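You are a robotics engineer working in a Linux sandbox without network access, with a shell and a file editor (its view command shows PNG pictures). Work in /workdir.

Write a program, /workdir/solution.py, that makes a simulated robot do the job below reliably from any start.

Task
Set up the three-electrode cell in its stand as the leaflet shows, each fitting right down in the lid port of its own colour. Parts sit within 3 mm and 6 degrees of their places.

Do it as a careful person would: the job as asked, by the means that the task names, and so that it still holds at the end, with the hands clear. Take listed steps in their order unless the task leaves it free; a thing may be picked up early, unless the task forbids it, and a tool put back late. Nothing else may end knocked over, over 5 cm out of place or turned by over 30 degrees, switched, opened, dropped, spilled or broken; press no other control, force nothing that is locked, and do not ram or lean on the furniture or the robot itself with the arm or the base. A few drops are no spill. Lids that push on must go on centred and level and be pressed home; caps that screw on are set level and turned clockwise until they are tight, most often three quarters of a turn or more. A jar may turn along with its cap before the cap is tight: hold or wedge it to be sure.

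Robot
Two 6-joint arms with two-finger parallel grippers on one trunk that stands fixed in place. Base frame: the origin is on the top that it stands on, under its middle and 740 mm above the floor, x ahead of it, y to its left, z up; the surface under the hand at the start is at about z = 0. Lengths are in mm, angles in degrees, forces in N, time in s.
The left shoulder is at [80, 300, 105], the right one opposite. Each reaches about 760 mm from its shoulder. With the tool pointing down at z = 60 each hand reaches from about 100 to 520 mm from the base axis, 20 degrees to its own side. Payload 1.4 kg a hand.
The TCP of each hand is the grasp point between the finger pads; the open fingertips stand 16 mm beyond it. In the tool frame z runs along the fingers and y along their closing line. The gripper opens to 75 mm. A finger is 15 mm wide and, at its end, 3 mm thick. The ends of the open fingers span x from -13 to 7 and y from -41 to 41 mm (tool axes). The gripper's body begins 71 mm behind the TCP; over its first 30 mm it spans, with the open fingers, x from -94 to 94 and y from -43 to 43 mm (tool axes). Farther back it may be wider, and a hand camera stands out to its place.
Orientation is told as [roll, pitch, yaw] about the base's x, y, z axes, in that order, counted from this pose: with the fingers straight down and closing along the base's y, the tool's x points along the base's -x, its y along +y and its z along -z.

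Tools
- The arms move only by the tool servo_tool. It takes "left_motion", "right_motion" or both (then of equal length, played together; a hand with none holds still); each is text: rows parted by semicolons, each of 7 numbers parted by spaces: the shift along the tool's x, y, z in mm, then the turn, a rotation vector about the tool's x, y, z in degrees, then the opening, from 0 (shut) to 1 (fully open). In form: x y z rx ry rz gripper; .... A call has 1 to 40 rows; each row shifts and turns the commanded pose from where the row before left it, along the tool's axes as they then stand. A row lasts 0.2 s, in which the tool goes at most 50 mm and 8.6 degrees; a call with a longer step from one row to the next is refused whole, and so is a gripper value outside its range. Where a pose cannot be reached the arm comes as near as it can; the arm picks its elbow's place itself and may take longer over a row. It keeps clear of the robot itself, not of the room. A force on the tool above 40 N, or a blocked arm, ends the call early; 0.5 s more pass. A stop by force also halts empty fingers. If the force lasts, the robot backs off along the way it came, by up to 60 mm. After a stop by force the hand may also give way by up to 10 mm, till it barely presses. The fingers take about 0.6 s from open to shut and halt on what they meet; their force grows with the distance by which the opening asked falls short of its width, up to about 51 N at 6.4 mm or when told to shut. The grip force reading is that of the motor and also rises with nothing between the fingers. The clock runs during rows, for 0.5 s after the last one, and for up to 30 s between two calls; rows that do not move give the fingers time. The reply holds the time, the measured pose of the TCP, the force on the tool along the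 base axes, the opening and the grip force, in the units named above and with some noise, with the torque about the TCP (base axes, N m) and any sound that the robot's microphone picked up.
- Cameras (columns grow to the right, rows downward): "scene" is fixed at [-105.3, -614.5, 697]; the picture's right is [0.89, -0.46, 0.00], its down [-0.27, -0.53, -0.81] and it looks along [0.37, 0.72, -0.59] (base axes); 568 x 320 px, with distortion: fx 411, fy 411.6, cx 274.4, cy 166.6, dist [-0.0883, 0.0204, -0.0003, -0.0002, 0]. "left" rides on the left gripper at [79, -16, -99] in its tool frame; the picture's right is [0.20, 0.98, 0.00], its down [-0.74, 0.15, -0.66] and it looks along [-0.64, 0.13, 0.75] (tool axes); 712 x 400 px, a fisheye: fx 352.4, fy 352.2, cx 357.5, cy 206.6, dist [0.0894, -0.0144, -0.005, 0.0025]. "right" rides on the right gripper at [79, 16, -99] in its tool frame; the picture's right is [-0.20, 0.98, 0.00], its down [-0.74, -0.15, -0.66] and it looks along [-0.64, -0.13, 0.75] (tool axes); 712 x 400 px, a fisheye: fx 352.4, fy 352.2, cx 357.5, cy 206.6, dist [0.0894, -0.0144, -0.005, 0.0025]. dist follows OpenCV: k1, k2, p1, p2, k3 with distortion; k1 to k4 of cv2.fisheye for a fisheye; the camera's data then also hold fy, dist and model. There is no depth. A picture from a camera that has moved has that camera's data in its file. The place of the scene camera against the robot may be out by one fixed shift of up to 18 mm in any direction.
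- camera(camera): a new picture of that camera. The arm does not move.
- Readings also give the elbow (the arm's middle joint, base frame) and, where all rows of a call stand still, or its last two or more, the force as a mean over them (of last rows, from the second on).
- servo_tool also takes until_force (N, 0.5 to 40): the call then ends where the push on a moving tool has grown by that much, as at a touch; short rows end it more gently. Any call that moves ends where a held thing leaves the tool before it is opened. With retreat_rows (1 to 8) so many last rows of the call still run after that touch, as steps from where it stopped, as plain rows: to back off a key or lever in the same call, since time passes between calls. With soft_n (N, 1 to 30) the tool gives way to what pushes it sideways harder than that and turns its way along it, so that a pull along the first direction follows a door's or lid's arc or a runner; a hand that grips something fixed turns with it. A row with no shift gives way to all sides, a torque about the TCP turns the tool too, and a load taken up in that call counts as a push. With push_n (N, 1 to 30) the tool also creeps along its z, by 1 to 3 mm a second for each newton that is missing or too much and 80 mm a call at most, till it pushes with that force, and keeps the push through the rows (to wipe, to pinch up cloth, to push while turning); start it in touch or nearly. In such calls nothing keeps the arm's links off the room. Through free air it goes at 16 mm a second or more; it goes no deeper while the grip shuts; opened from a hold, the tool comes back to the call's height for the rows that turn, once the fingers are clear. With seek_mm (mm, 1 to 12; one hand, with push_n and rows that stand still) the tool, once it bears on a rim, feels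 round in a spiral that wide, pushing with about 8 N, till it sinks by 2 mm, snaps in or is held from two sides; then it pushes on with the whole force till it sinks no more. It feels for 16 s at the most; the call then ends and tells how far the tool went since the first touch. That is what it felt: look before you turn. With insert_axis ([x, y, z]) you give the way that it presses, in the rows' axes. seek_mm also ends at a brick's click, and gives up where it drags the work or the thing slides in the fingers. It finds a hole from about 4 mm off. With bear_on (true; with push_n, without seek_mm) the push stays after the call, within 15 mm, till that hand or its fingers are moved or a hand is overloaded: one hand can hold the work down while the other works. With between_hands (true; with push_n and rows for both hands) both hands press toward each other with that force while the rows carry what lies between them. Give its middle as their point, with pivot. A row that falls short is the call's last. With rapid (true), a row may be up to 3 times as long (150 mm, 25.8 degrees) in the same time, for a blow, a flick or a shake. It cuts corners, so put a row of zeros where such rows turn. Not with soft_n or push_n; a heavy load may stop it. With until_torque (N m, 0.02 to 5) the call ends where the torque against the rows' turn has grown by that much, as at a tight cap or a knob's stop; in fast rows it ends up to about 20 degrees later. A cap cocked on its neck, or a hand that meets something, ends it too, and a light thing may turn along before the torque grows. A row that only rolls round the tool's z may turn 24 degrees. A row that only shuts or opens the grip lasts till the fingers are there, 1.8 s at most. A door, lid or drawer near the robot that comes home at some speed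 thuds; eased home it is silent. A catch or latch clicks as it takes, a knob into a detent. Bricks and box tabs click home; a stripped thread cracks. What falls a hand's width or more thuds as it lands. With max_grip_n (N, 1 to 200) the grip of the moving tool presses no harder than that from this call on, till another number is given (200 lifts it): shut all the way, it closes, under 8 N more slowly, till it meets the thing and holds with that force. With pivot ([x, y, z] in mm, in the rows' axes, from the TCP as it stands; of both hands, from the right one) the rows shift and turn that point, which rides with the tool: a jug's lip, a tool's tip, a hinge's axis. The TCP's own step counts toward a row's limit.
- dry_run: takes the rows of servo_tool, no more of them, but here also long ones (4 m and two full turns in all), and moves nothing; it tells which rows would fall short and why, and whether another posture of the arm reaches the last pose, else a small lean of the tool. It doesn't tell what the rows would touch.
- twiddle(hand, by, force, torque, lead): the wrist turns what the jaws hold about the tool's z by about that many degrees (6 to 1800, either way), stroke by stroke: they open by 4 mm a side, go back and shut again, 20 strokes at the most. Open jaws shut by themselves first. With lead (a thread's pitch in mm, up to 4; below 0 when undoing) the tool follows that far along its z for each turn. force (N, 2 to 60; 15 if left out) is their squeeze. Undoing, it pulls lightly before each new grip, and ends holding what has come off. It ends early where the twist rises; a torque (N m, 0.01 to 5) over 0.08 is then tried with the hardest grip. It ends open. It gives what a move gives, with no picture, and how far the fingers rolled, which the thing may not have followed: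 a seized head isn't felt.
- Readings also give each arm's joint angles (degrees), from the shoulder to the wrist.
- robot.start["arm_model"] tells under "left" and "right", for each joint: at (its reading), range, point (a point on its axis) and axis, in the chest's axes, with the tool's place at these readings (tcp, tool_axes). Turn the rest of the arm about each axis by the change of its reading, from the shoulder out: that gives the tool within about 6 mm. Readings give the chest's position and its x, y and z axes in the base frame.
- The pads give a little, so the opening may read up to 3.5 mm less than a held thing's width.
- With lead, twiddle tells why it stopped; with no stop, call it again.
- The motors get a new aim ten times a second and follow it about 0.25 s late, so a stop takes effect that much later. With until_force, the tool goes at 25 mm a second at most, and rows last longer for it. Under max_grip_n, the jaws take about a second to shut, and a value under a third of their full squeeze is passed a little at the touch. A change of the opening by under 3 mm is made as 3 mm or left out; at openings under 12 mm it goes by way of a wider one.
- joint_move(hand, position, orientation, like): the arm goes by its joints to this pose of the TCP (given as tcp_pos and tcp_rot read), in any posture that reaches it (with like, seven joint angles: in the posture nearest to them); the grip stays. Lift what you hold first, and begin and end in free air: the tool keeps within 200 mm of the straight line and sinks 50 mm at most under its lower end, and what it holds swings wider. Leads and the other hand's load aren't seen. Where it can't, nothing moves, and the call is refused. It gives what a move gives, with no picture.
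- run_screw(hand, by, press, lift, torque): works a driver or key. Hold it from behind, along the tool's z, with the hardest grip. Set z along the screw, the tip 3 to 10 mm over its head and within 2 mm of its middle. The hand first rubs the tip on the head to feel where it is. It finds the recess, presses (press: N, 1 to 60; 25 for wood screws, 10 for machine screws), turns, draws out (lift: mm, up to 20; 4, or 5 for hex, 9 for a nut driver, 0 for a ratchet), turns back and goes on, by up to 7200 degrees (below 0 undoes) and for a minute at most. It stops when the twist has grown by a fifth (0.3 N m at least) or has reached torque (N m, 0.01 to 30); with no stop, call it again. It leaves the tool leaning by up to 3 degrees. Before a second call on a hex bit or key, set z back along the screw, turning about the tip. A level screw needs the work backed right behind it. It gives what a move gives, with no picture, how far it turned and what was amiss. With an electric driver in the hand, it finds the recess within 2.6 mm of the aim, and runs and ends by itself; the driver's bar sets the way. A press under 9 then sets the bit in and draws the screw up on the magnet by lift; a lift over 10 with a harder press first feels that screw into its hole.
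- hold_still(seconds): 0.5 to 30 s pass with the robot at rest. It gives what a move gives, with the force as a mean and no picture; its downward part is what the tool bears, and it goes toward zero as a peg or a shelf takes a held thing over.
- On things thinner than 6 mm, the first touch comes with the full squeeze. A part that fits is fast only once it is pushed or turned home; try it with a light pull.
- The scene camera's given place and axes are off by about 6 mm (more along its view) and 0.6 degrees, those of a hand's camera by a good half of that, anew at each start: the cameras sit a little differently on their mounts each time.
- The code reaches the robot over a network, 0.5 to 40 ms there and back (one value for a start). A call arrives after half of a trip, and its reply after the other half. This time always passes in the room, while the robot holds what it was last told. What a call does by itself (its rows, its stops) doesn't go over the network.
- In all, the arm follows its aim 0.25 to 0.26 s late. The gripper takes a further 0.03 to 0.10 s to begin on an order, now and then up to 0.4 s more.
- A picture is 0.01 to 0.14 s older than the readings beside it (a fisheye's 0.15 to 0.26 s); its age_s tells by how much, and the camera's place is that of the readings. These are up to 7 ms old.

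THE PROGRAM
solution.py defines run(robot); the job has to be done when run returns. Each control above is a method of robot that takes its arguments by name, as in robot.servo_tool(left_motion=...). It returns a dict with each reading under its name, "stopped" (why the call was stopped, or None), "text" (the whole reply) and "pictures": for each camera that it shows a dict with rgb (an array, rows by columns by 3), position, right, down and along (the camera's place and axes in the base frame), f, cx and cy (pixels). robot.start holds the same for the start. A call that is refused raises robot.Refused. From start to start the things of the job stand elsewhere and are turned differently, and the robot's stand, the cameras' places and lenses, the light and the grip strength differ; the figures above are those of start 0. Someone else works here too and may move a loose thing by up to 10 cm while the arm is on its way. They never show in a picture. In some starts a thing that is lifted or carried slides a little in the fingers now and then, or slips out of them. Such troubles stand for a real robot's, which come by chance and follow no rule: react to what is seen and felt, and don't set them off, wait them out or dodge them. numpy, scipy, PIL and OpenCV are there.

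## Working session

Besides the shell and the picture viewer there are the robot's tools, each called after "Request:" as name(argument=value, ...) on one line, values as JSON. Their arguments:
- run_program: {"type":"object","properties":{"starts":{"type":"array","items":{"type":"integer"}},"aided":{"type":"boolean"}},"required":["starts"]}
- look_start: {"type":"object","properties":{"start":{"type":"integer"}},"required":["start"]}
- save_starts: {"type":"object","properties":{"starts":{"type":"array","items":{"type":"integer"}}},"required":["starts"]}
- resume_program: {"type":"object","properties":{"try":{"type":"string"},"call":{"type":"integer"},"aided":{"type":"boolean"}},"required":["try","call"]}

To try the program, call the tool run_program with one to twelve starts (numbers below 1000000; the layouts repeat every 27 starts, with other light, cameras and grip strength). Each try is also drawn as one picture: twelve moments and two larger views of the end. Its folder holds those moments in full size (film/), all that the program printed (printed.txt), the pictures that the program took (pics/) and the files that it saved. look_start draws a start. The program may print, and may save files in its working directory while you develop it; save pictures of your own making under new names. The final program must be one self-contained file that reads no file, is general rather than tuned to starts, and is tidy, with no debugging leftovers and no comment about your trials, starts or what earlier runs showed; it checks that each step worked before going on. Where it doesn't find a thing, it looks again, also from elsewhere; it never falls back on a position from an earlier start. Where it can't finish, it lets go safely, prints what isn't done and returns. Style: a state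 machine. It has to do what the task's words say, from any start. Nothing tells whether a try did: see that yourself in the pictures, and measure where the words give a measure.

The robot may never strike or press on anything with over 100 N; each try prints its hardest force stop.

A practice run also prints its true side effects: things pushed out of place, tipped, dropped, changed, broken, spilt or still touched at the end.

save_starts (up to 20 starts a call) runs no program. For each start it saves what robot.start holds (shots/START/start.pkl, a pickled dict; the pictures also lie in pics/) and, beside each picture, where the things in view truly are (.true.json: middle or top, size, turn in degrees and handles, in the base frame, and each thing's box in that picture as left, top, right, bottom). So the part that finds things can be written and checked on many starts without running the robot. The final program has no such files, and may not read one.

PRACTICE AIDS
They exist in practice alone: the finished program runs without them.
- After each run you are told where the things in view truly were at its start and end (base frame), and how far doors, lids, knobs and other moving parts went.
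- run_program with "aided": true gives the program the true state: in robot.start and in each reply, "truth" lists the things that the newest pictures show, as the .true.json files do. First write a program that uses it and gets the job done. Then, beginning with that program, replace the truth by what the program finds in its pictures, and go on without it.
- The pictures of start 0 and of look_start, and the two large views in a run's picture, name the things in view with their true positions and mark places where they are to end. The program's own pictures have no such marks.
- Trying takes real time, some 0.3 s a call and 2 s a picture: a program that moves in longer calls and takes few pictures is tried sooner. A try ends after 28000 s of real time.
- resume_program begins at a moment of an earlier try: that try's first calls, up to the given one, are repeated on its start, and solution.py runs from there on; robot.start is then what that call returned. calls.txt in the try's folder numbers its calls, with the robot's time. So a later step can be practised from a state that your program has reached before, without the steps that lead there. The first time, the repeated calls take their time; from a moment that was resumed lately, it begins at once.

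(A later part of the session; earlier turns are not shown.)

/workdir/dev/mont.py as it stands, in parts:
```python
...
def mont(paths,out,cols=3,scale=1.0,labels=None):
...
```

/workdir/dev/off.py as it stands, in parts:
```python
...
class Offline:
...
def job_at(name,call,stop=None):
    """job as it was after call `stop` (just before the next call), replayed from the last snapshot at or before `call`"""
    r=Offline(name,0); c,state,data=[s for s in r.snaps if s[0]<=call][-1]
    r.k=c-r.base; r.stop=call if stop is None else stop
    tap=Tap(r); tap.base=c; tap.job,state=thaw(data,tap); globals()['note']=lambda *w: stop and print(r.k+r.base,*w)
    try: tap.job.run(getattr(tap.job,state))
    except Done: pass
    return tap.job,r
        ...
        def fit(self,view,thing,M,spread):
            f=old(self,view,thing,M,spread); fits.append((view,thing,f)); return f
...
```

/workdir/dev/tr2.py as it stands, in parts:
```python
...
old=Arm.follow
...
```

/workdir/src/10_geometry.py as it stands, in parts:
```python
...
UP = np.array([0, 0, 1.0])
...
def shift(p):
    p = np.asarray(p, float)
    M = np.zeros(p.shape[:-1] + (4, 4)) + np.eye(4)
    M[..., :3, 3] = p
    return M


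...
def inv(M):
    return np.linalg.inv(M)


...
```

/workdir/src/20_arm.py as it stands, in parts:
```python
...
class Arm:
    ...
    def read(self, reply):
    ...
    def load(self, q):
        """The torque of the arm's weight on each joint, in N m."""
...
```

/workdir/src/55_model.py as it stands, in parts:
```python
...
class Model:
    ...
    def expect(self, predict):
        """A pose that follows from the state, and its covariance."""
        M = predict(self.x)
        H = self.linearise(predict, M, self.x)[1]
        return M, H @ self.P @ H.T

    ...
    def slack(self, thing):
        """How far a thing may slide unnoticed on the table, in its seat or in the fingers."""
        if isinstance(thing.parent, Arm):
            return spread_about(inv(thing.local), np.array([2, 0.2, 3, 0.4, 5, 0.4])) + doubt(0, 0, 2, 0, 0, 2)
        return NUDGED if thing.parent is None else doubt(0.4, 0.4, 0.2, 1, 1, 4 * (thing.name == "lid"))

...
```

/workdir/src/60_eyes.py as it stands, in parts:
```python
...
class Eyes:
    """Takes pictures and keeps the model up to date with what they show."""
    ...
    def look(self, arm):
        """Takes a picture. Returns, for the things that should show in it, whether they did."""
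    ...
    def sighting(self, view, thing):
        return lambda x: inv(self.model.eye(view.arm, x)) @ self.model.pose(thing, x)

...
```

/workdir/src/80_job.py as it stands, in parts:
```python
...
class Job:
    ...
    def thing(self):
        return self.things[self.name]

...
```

```bash
cd /workdir; sed -n '/-- lift cell/,$p' runs/023_start2004/notes.txt | head -120 | cut -c1-150
```

```text
22 -- lift cell
22    LET GO ('cell', 'lift', 0.5) [211.5, -115.1, 85.0]
23    STOP 23 test: let go
23       truth [215.0, -113.0, 35.0] -139.0 0 inhand [14.3  1.1 48.8]
23 Setback: the right arm stopped short (test: let go).
23 -- recover cell
24       truth [216.0, -112.0, 55.0] -139.0 1 inhand [14.6  1.4 48. ]
24 -- carry cell
25       truth [301.0, -306.0, 73.0] 168.0 1 inhand [15.6  1.3 47.3]
26       truth [301.0, -306.0, 73.0] 168.0 1 inhand [15.3  0.9 47.6]
26       fit cell 0.27 n162 su5 [-1.4 -1.3  2.8  0.4 -0.4  0.4]
26       fit cell 0.37 n162 su6 [-1.2 -0.7 -7.3  1.3 -0.9 -1.9]
26    look r sta+ gre+ red+ rac+ cel-
27       truth [301.0, -306.0, 73.0] 168.0 1 inhand [14.8  1.  47.5]
28       truth [301.0, -306.0, 73.0] 168.0 1 inhand [14.8  0.8 47.4]
28       fit cell 0.38 n112 su1 [-0.8 -0.4  1.   0.5  0.1  0. ]
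28       fit cell 0.26 n112 su16 [  7.7   7.3   8.9  11.8 -11.5  -0.1]
28    look l sta+ gre+ red+ bla+ rac+ cel-
28 -- align cell
29       truth [304.0, -306.0, 50.0] 169.0 0 inhand [16.5 -0.1 46.6]
30       truth [304.0, -306.0, 50.0] 169.0 0 inhand [16.6 -0.1 46.6]
30       fit cell 0.20 n148 su2 [ 1.5  1.5  1.3  1.5 -1.1  0. ]
30       fit cell 0.20 n148 su1 [ 1.5  1.7  1.9  2.5 -2.2  0. ]
30    look l sta+ gre+ red+ bla+ rac+ cel-
31       truth [304.0, -306.0, 50.0] 169.0 0 inhand [15.7 -0.3 47. ]
31       fit cell 0.24 n162 su1 [ 0.1 -0.7 -0.7 -0.6  0.   0. ]
31       fit cell 0.27 n162 su3 [-2.9 -3.1  2.3 -5.5  4.9 -0.1]
31    look r sta+ red+ rac+ cel-
31 offset [-2.8  -0.67 38.21] [2.12 0.59 1.65] lean 1.8
32       truth [304.0, -306.0, 50.0] 169.0 0 inhand [16.1  0.7 47.5]
33       truth [304.0, -306.0, 50.0] 169.0 0 inhand [16.1  0.7 47.5]
33       fit cell 0.22 n152 su1 [-1.1 -1.   0.9 -0.2  0.5 -0. ]
33       fit cell 0.23 n152 su0 [-1.2 -0.9  0.9 -0.2  0.5 -0. ]
33    look l sta+ gre+ red+ rac+ cel-
33 offset [-2.78 -0.67 38.22] [2.12 0.59 1.65] lean 1.8
34       truth [304.0, -306.0, 50.0] 169.0 0 inhand [16.3  0.7 47.4]
35       truth [304.0, -306.0, 50.0] 169.0 0 inhand [16.1  0.7 47.5]
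35       fit cell 0.23 n147 su2 [-0.2 -0.6  0.6  0.9 -1.   0. ]
35       fit cell 0.24 n147 su3 [ 2.5  3.3  4.4  4.7 -3.6  0.1]
35    look l sta+ lid+ red+ rac+ cel-
36       truth [304.0, -307.0, 52.0] 169.0 2 inhand [15.4  1.6 47.3]
37       truth [304.0, -307.0, 50.0] 169.0 0 inhand [15.5  0.8 47.1]
37    stroke [-2.61  0.54 37.63] lean 1.6
38       truth [304.0, -308.0, 51.0] 168.0 2 inhand [15.5  1.3 47.5]
39       truth [304.0, -307.0, 50.0] 169.0 0 inhand [15.6  0.7 44.8]
39    stroke [-3.48  0.29 35.56] lean 1.7
40       truth [303.0, -307.0, 52.0] 169.0 1 inhand [15.8  2.3 45.2]
41       truth [304.0, -307.0, 50.0] 169.0 0 inhand [15.3  0.4 43.8]
41    stroke [-3.54  0.   34.45] lean 1.6
42       truth [304.0, -307.0, 50.0] 169.0 0 inhand [15.3  0.4 43.7]
42       fit cell 0.23 n147 su9 [-0.4 -1.6  4.5 -0.3 -0.2  0. ]
42       fit cell 0.27 n147 su3 [-0.4 -1.3  4.9  1.4 -1.7  0.4]
42    look l sta+ lid+ red+ rac+ cel-
42 offset [-3.54 -0.06 34.44] [2.17 0.7  1.69] lean 1.6
43       truth [304.0, -307.0, 52.0] 168.0 2 inhand [14.   2.  44.7]
44       truth [304.0, -307.0, 50.0] 169.0 0 inhand [14.5  0.4 43.5]
44    stroke [-3.86  0.02 33.97] lean 1.7
45       truth [303.0, -307.0, 53.0] 169.0 2 inhand [14.5  1.5 44.3]
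46       truth [304.0, -307.0, 50.0] 168.0 0 inhand [14.6 -0.1 43.2]
46    stroke [-4.01 -0.5  33.72] lean 1.9
47       truth [303.0, -307.0, 54.0] 168.0 2 inhand [14.4  0.8 43.5]
48       truth [304.0, -306.0, 50.0] 169.0 0 inhand [14.2  0.9 42.7]
48    stroke [-3.75 -0.5  33.12] lean 1.7
49       truth [304.0, -306.0, 50.0] 169.0 0 inhand [14.2  0.8 42.7]
49       fit cell 0.21 n147 su1 [-0.8 -1.1 -0.9 -0.  -0.2  0. ]
49       fit cell 0.26 n147 su3 [-0.2 -0.8  5.4  1.7 -1.8  0. ]
49    look l sta+ lid+ red+ rac+ cel-
49 offset [-3.76 -0.55 33.11] [2.21 0.77 1.71] lean 1.7
50       truth [304.0, -306.0, 53.0] 169.0 2 inhand [13.7  0.8 44. ]
51       truth [304.0, -306.0, 50.0] 169.0 0 inhand [14.3  1.2 42.4]
51    stroke [-4.   -0.18 32.92] lean 1.8
52       truth [303.0, -307.0, 54.0] 168.0 1 inhand [14.   1.9 43.5]
53       truth [304.0, -307.0, 50.0] 169.0 0 inhand [14.2 -0.  42.5]
53    stroke [-3.86 -0.4  32.93] lean 1.8
54       truth [303.0, -307.0, 54.0] 169.0 1 inhand [14.1  0.2 43. ]
55       truth [304.0, -306.0, 50.0] 169.0 0 inhand [13.9  0.8 42.2]
55    stroke [-3.63 -0.59 32.54] lean 1.8
56       truth [304.0, -306.0, 50.0] 169.0 0 inhand [13.9  0.7 42.2]
56       fit cell 0.26 n146 su1 [-0.9 -1.4 -0.1 -0.1 -0.   0. ]
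56       fit cell 0.24 n146 su4 [ 0.1 -1.   6.2  1.8 -2.2 -0. ]
56    look l sta+ lid+ red+ rac+ cel-
56 offset [-3.64 -0.63 32.53] [2.24 0.83 1.73] lean 1.8
56 -- enter cell
57       truth [303.0, -306.0, 54.0] 169.0 1 inhand [13.8  1.1 43.1]
58       truth [304.0, -306.0, 50.0] 169.0 0 inhand [13.4  0.5 36.9]
58 entered [-5.23 -1.1  27.43] [-6.  -0.8 15.7]
59       truth [304.0, -306.0, 50.0] 169.0 0 inhand [13.5  0.4 36.8]
59       fit cell 0.24 n144 su4 [-0.7 -1.5  1.4  1.6 -1.5  0. ]
59       fit cell 0.23 n144 su34 [-12.  -13.  -20.2 -15.5  13.9   0. ]
59    look l sta+ lid+ red+ rac+ cel-
59 seen [-5.23 -1.16 27.41] lean 2.6
59 Setback: the cell did not go in.
59 -- recover cell
60       truth [303.0, -306.0, 61.0] 169.0 1 inhand [14.5  0.4 39.3]
60 -- carry cell
61       truth [290.0, -306.0, 74.0] 169.0 6 inhand [15.   0.6 39.6]
62       truth [290.0, -306.0, 74.0] 169.0 6 inhand [15.   0.4 39.5]
62       fit cell 0.25 n162 su6 [-0.6 -2.1 -4.  -0.7 -0.5  0. ]
62       fit cell 0.24 n162 su4 [-0.6 -2.  -3.6  0.5 -1.1  0. ]
62    look r sta+ gre+ red+ rac+ cel-
63       truth [290.0, -306.0, 74.0] 169.0 6 inhand [14.7  0.9 39.7]
64       truth [290.0, -306.0, 74.0] 169.0 6 inhand [14.3  0.7 40.1]
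64       fit cell 0.21 n155 su7 [-0.6 -1.1  1.2  2.8 -2.6  0. ]
64       fit cell 0.37 n155 su6 [-3.2 -3.2 -9.8 -2.6  2.5  0.3]
64    look l sta+ red+ rac+ cel-
64 -- align cell
65       truth [307.0, -306.0, 53.0] 169.0 7 inhand [16.6  1.3 37.5]
66       truth [307.0, -306.0, 53.0] 169.0 7 inhand [16.7  1.2 37.4]
66       fit cell 0.28 n132 su16 [-2.9 -4.5  9.  -5.5  4.5 -0. ]
66       fit cell 0.27 n132 su8 [-3.5 -5.   9.5 -6.6  5.  -0.1]
66    look l sta+ cel-
67       truth [307.0, -306.0, 53.0] 169.0 7 inhand [16.7  1.2 37.4]
67       fit cell 0.20 n162 su9 [ 1.3  3.1 -3.1  4.9 -3.6  0.1]
67       fit cell 0.44 n162 su10 [ -8.8  -8.9   0.1 -12.2  12.2  -0.7]
67    look r sta+ red+ rac+ cel-
67 offset [-11.94  -1.87  32.89] [3.44 0.74 2.65] lean 3.4
68       truth [307.0, -306.0, 53.0] 169.0 7 inhand [18.   0.9 37.7]
69       truth [307.0, -306.0, 53.0] 169.0 7 inhand [18.   0.9 37.5]
69       fit cell 0.21 n144 su3 [-1.5 -1.6  3.6 -2.2  2.   0. ]
69       fit cell 0.25 n144 su1 [-1.3 -1.6  2.9 -1.6  1.4 -0. ]
```

```bash
cd /workdir; python3 - <<'E'
import pickle
for n in (2003,2005,2006,2007,2008,2009):
    s,(b,log),_=pickle.load(open('/workdir/runs/023_start%d/log.pkl'%n,'rb'))
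    T={}
    for c in log:
        for t in c[2].get('truth') or []: T[t['name']]=t
    for k,t in T.items():
        if t['tilt']>5: print(n,{a:b for a,b in t.items() if a not in('box',)})
    print([l for c in log for l in c[2]['text'].split('\n') if 'thud' in l or 'sound' in l][:3])
E
```

```text
2003 {'name': 'counter electrode', 'centre': [248.0, -439.0, 5.0], 'size': [12.0, 12.0, 114.0], 'yaw': 153.0, 'tilt': 88, 'foot_top_z': [-6.0, 16.0]}
[]
2005 {'name': 'glass cell', 'centre': [261.0, -95.0, 28.0], 'size': [57.0, 57.0, 70.0], 'yaw': 134.0, 'tilt': 90, 'foot_top_z': [-4.0, 61.0]}
[]
2006 {'name': 'cell lid', 'centre': [245.0, -109.0, 18.0], 'size': [59.0, 59.0, 20.0], 'yaw': -127.0, 'tilt': 163, 'foot_top_z': [-1.0, 38.0]}
[]
[]
[]
2009 {'name': 'gas tube', 'centre': [356.0, -461.0, 5.0], 'size': [12.0, 12.0, 100.0], 'yaw': -11.0, 'tilt': 87, 'foot_top_z': [-5.0, 16.0]}
[]
```

```bash
cd /workdir/dev; cat mont.py | head -30; python3 - <<'E'
from off import *
s,(b,log),_=pickle.load(open('/workdir/runs/023_start2005/log.pkl','rb'))
ims=[];labs=[]
last=None
for k,c in enumerate(log):
    if c[0]=='camera':
        T=[t for t in c[2].get('truth') or [] if t['name']=='glass cell']
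        if T and T[0]['tilt']>60:
            if last!=T[0]['centre']: print(k+1,T[0]['centre'],T[0]['yaw'],T[0]['tilt']); last=T[0]['centre']
            side=c[1]['camera']; p=c[2]['pictures'][side]
            if k>130 and len(ims)<6 and k%7==0: ims.append(np.ascontiguousarray(np.asarray(p['rgb'])[::-1,::-1,::-1])); labs.append(str(k+1))
mont(ims,'/tmp/m.png',2,1,labs)
E
```

```text
import sys,cv2,numpy as np
def mont(paths,out,cols=3,scale=1.0,labels=None):
    ims=[]
    for i,p in enumerate(paths):
        im=cv2.imread(p) if isinstance(p,str) else p.copy()
        if scale!=1: im=cv2.resize(im,None,fx=scale,fy=scale,interpolation=cv2.INTER_CUBIC if scale>1 else cv2.INTER_AREA)
        lab=labels[i] if labels else (p[-34:] if isinstance(p,str) else str(i))
        cv2.putText(im,lab,(3,14),cv2.FONT_HERSHEY_SIMPLEX,0.45,(0,255,255),1)
        ims.append(im)
    h=max(i.shape[0] for i in ims); w=max(i.shape[1] for i in ims)
    rows=(len(ims)+cols-1)//cols
    M=np.zeros((rows*h,cols*w,3),np.uint8)
    for i,im in enumerate(ims):
        M[i//cols*h:i//cols*h+im.shape[0],i%cols*w:i%cols*w+im.shape[1]]=im
    cv2.imwrite(out,M)
if __name__=='__main__':
    mont(sys.argv[4:],sys.argv[1],int(sys.argv[2]),float(sys.argv[3]))
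134 [261.0, -96.0, 28.0] 134.0 90
138 [261.0, -95.0, 28.0] 134.0 90
```

View /tmp/m.png

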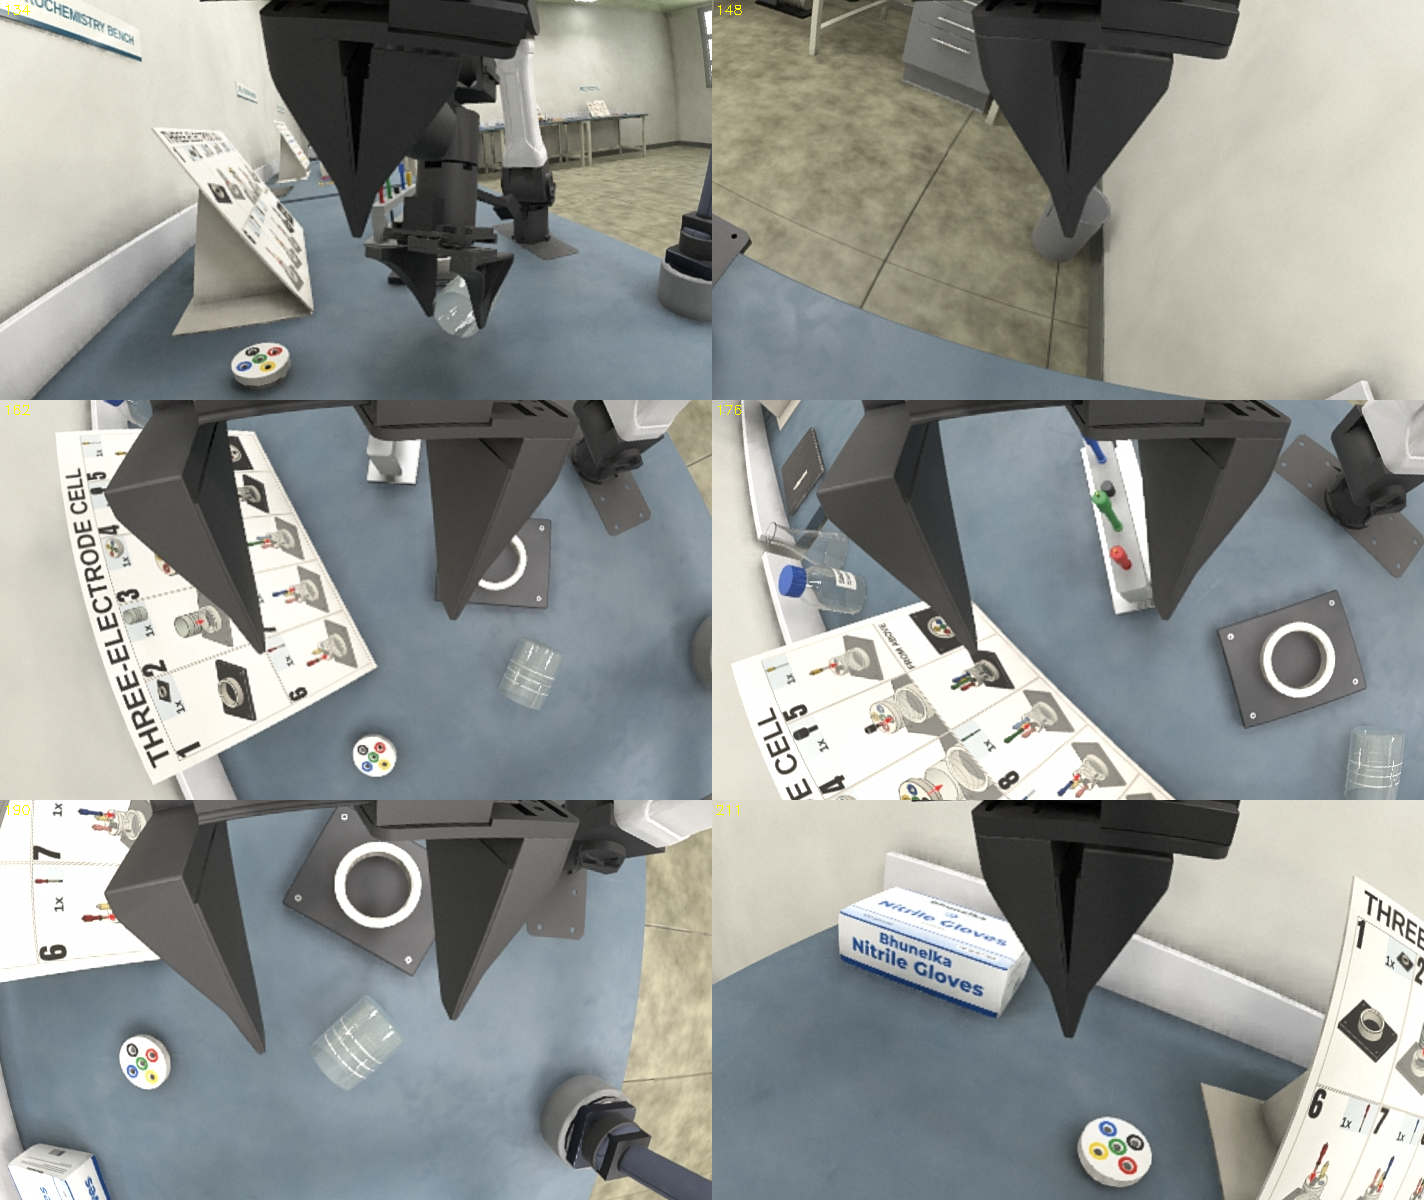

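```bash
cd /workdir; sed -n '/-- carry cell/,$p' runs/023_start2005/notes.txt | grep -v "fit \|stroke" | awk '{k=$3" "$4" "$5" "$7; if($2=="truth"){ if(k==p) next; p=k} print}' | head -130 | cut -c1-110 | awk 'NR<22 || NR>95'
```

```text
17 -- carry cell
17    LET GO ('cell', 'carry', 0.5) [241.0, -194.4, 117.6]
18    STOP 18 test: let go
18       truth [242.0, -192.0, 70.0] -158.0 0 inhand [16.6 -0.6 46.1]
18 Setback: the right arm stopped short (test: let go).
18 -- recover cell
19       truth [236.0, -196.0, 80.0] -158.0 1 inhand [17.1 -0.7 46.6]
19 -- carry cell
20       truth [249.0, -240.0, 77.0] -177.0 1 inhand [16.6 -2.2 45.9]
21    look r sta+ lid+ gre+ red+ rac+ cel-
22       truth [249.0, -239.0, 77.0] -177.0 1 inhand [16.7 -1.6 46. ]
23    look l sta+ lid+ cel-
23 -- align cell
24       truth [249.0, -237.0, 50.0] -177.0 0 inhand [17.5 -2.  45.5]
25    look l sta+ lid+ cel-
26    look r sta+ lid+ gre+ red+ rac+ cel-
26 offset [-0.5  -0.6  36.53] [1.76 1.32 1.65] lean 0.9
28    look l sta+ cel-
28 offset [-0.5  -0.6  36.53] [1.76 1.32 1.65] lean 0.9
30    look l sta+ lid+ red+ rac+ cel-
31       truth [249.0, -238.0, 54.0] -178.0 1 inhand [16.5 -1.2 46.1]
88       truth [250.0, -237.0, 51.0] -179.0 3 inhand [18.5 -2.5 38.7]
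89       truth [251.0, -237.0, 59.0] -180.0 5 inhand [18.7 -2.4 39.8]
90       truth [250.0, -237.0, 51.0] -179.0 3 inhand [18.1 -2.7 39.4]
91    look l sta+ red+ rac+ cel-
91 offset [-4.08 -3.57 32.09] [3.62 2.7  3.39] lean 2.1
92       truth [250.0, -237.0, 58.0] 180.0 5 inhand [19.3 -1.9 40.4]
93       truth [249.0, -237.0, 50.0] -179.0 1 inhand [16.6 -2.3 38.7]
94       truth [249.0, -237.0, 58.0] 180.0 2 inhand [17.7 -1.8 41. ]
95       truth [249.0, -237.0, 50.0] -180.0 0 inhand [16.  -2.  38.8]
96       truth [249.0, -237.0, 58.0] 180.0 2 inhand [17.  -1.7 40.6]
97       truth [249.0, -237.0, 50.0] -180.0 0 inhand [15.7 -2.4 38.8]
98    look l sta+ red+ rac+ cel-
98 offset [-1.68 -1.65 29.57] [3.63 2.73 3.4 ] lean 1.1
99       truth [249.0, -237.0, 61.0] 180.0 1 inhand [16.1 -1.2 40.5]
100       truth [248.0, -237.0, 50.0] -180.0 0 inhand [16.  -2.3 38.6]
101       truth [249.0, -237.0, 57.0] 180.0 2 inhand [16.8 -1.4 40.6]
102       truth [248.0, -237.0, 50.0] -180.0 0 inhand [15.9 -1.5 38.6]
103       truth [249.0, -237.0, 59.0] 180.0 1 inhand [16.3 -1.3 40.3]
104       truth [248.0, -237.0, 50.0] -180.0 0 inhand [15.9 -2.2 38.3]
105    look l sta+ red+ rac+ cel-
105 offset [-1.18 -1.26 29.23] [3.64 2.76 3.41] lean 1.1
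105 -- enter cell
106       truth [249.0, -237.0, 59.0] 180.0 2 inhand [16.2 -1.3 40.1]
107       truth [249.0, -237.0, 50.0] -180.0 0 inhand [16.  -2.  37.4]
107 entered [-2.67 -1.86 28.48] [-5.2 -0.5 21.2]
108    look l sta+ red+ rac+ cel+
108 seen [-0.51  0.46 37.94] lean 3.2
108 Setback: the cell did not go in.
108 -- recover cell
109       truth [249.0, -237.0, 59.0] -180.0 1 inhand [16.8 -1.6 40.4]
109 -- carry cell
110       truth [247.0, -237.0, 68.0] -176.0 5 inhand [16.3 -2.2 39.6]
111    look r sta+ gre+ red+ rac+ cel-
112       truth [246.0, -237.0, 68.0] -176.0 5 inhand [16.9 -1.9 38.6]
113    look l sta+ cel-
```

```bash
cd /workdir/dev; cat > t20.py <<'E'
# held parts: support of the fit at slides down the axis
from off import *
import sys,re
for run in sys.argv[1:]:
    notes=open(glob.glob('/workdir/runs/%s/notes.txt'%run)[0]).read().split('\n')
    calls=sorted({int(l.split()[0]) for l in notes if re.match(r'\d+ +fit ',l)})
    if run[:3]=='023': calls=calls[:8]
    else: calls=calls[::2]
    for c in calls:
        globals()['print']=lambda *a:None
        j,r=job_at(run,c-1); r.stop=c
        if r.log[r.k][0]!='camera': continue
        side=r.log[r.k][1]['camera']; arm=[a for a in j.arms if a.side==side][0]
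        out=[]; old=Eyes.track
        def track(self,view,thing):
            if isinstance(thing.parent,Arm):
                M,S=self.model.expect(self.sighting(view,thing))
                f=self.fit(view,thing,M,S)
                if f.shows:
                    out.append('%.2f'%f.support)
                    for d in range(0,41 if thing.name=='cell' else 11,10):
                        g=self.fit(view,thing,M@shift(-d*UP),S+self.model.slack(thing)); out.append('%d:%.2f(%.0f)'%(d,g.support,(inv(M)@g.M)[2,3]))
            return old(self,view,thing)
        Eyes.track=track; j.eyes.look(arm); Eyes.track=old
        if out: sys.stdout.write('@%s %d %s %s %s\n'%(run[-4:],c,j.name[:3],'own' if arm is j.arm else 'wat',' '.join(out)))
E
(python3 t20.py 023_start2004 023_start2005 022_start2005 | grep @ > /tmp/a.txt) & (python3 t20.py 022_start2008 022_start1006 | grep @ > /tmp/b.txt); wait; cat /tmp/a.txt /tmp/b.txt | cut -c2-
```

```text
2004 26 cel own 0.27 0:0.37(-7) 10:0.32(-8) 20:0.31(-10) 30:0.26(-37) 40:0.30(-38)
2004 28 cel wat 0.38 0:0.26(9) 10:0.41(-27) 20:0.29(-31) 30:0.63(-37) 40:0.64(-37)
2004 30 cel wat 0.20 0:0.20(2) 10:0.33(2) 20:0.67(-37) 30:0.70(-37) 40:0.69(-37)
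2004 31 cel own 0.24 0:0.27(2) 10:0.29(-2) 20:0.26(-11) 30:0.22(-24) 40:0.29(-40)
2004 33 cel wat 0.22 0:0.23(1) 10:0.19(-5) 20:0.60(-37) 30:0.61(-37) 40:0.61(-37)
2004 35 cel wat 0.23 0:0.24(4) 10:0.22(1) 20:0.19(-30) 30:0.66(-38) 40:0.64(-38)
2004 42 cel wat 0.23 0:0.27(5) 10:0.19(-28) 20:0.58(-34) 30:0.65(-34) 40:0.67(-34)
2004 49 cel wat 0.21 0:0.26(5) 10:0.20(-26) 20:0.66(-33) 30:0.66(-33) 40:0.66(-33)
2005 21 cel own 0.30 0:0.25(-4) 10:0.33(-7) 20:0.71(-35) 30:0.71(-36) 40:0.66(-37)
2005 23 cel wat 0.35 0:0.35(2) 10:0.30(-22) 20:0.75(-36) 30:0.77(-36) 40:0.76(-36)
2005 25 cel wat 0.32 0:0.29(4) 10:0.33(4) 20:0.71(-36) 30:0.70(-36) 40:0.70(-36)
2005 26 cel own 0.28 0:0.26(2) 10:0.28(-5) 20:0.18(-19) 30:0.29(-24) 40:0.68(-36)
2005 28 cel wat 0.33 0:0.27(3) 10:0.31(5) 20:0.64(-36) 30:0.64(-36) 40:0.64(-36)
2005 30 cel wat 0.28 0:0.25(3) 10:0.27(3) 20:0.72(-36) 30:0.71(-36) 40:0.71(-36)
2005 33 cel wat 0.28 0:0.27(3) 10:0.28(3) 20:0.59(-35) 30:0.70(-36) 40:0.70(-36)
2005 36 cel wat 0.31 0:0.32(11) 10:0.70(-29) 20:0.71(-29) 30:0.70(-29) 40:0.56(-29)
2005 19 cel own 0.72 0:0.32(1) 10:0.27(-11) 20:0.28(-16) 30:0.31(-29) 40:0.30(-29)
2005 23 cel wat 0.68 0:0.70(-1) 10:0.69(-1) 20:0.38(-17) 30:0.33(-34) 40:0.35(-30)
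2005 27 cel wat 0.65 0:0.67(-0) 10:0.67(-0) 20:0.18(-28) 30:0.42(-30) 40:0.43(-30)
2005 32 cel wat 0.65 0:0.67(-1) 10:0.66(-1) 20:0.42(-23) 30:0.36(-45) 40:0.36(-45)
2005 54 lid wat 1.00 0:1.00(-0) 10:1.00(-0)
2005 57 lid own 1.00 0:1.00(0) 10:1.00(0)
2005 63 lid wat 0.96 0:0.96(-0) 10:0.96(-0)
2005 78 bla own 0.92 0:0.92(0) 10:0.56(-11)
2005 82 bla wat 0.69 0:0.70(-0) 10:0.70(-1)
2005 86 bla wat 0.69 0:0.70(-1) 10:0.50(-7)
2005 91 bla wat 0.50 0:0.35(-1) 10:0.00(-10)
2005 106 yel wat 0.90 0:1.00(0) 10:0.98(-0)
2005 109 yel own 0.67 0:0.81(1) 10:0.60(-1)
2005 115 yel wat 1.00 0:1.00(0) 10:1.00(-0)
2005 129 red own 0.91 0:0.91(1) 10:0.76(-4)
2005 133 red wat 0.89 0:0.89(-1) 10:0.87(-1)
2005 137 red wat 0.87 0:0.93(-0) 10:0.93(-0)
2005 143 red wat 0.65 0:0.66(-0) 10:0.64(-6)
2005 157 blu wat 0.97 0:1.00(-1) 10:1.00(-1)
2005 161 blu wat 0.98 0:0.94(0) 10:0.30(-18)
2005 167 blu wat 0.91 0:0.90(-0) 10:0.59(-5)
2005 181 gre own 0.97 0:0.97(0) 10:0.76(-7)
2005 185 gre wat 0.95 0:0.95(0) 10:0.95(-0)
2005 192 gre wat 0.98 0:0.97(1) 10:0.94(-1)
2005 198 gre wat 0.75 0:0.77(1) 10:0.72(-6)
```

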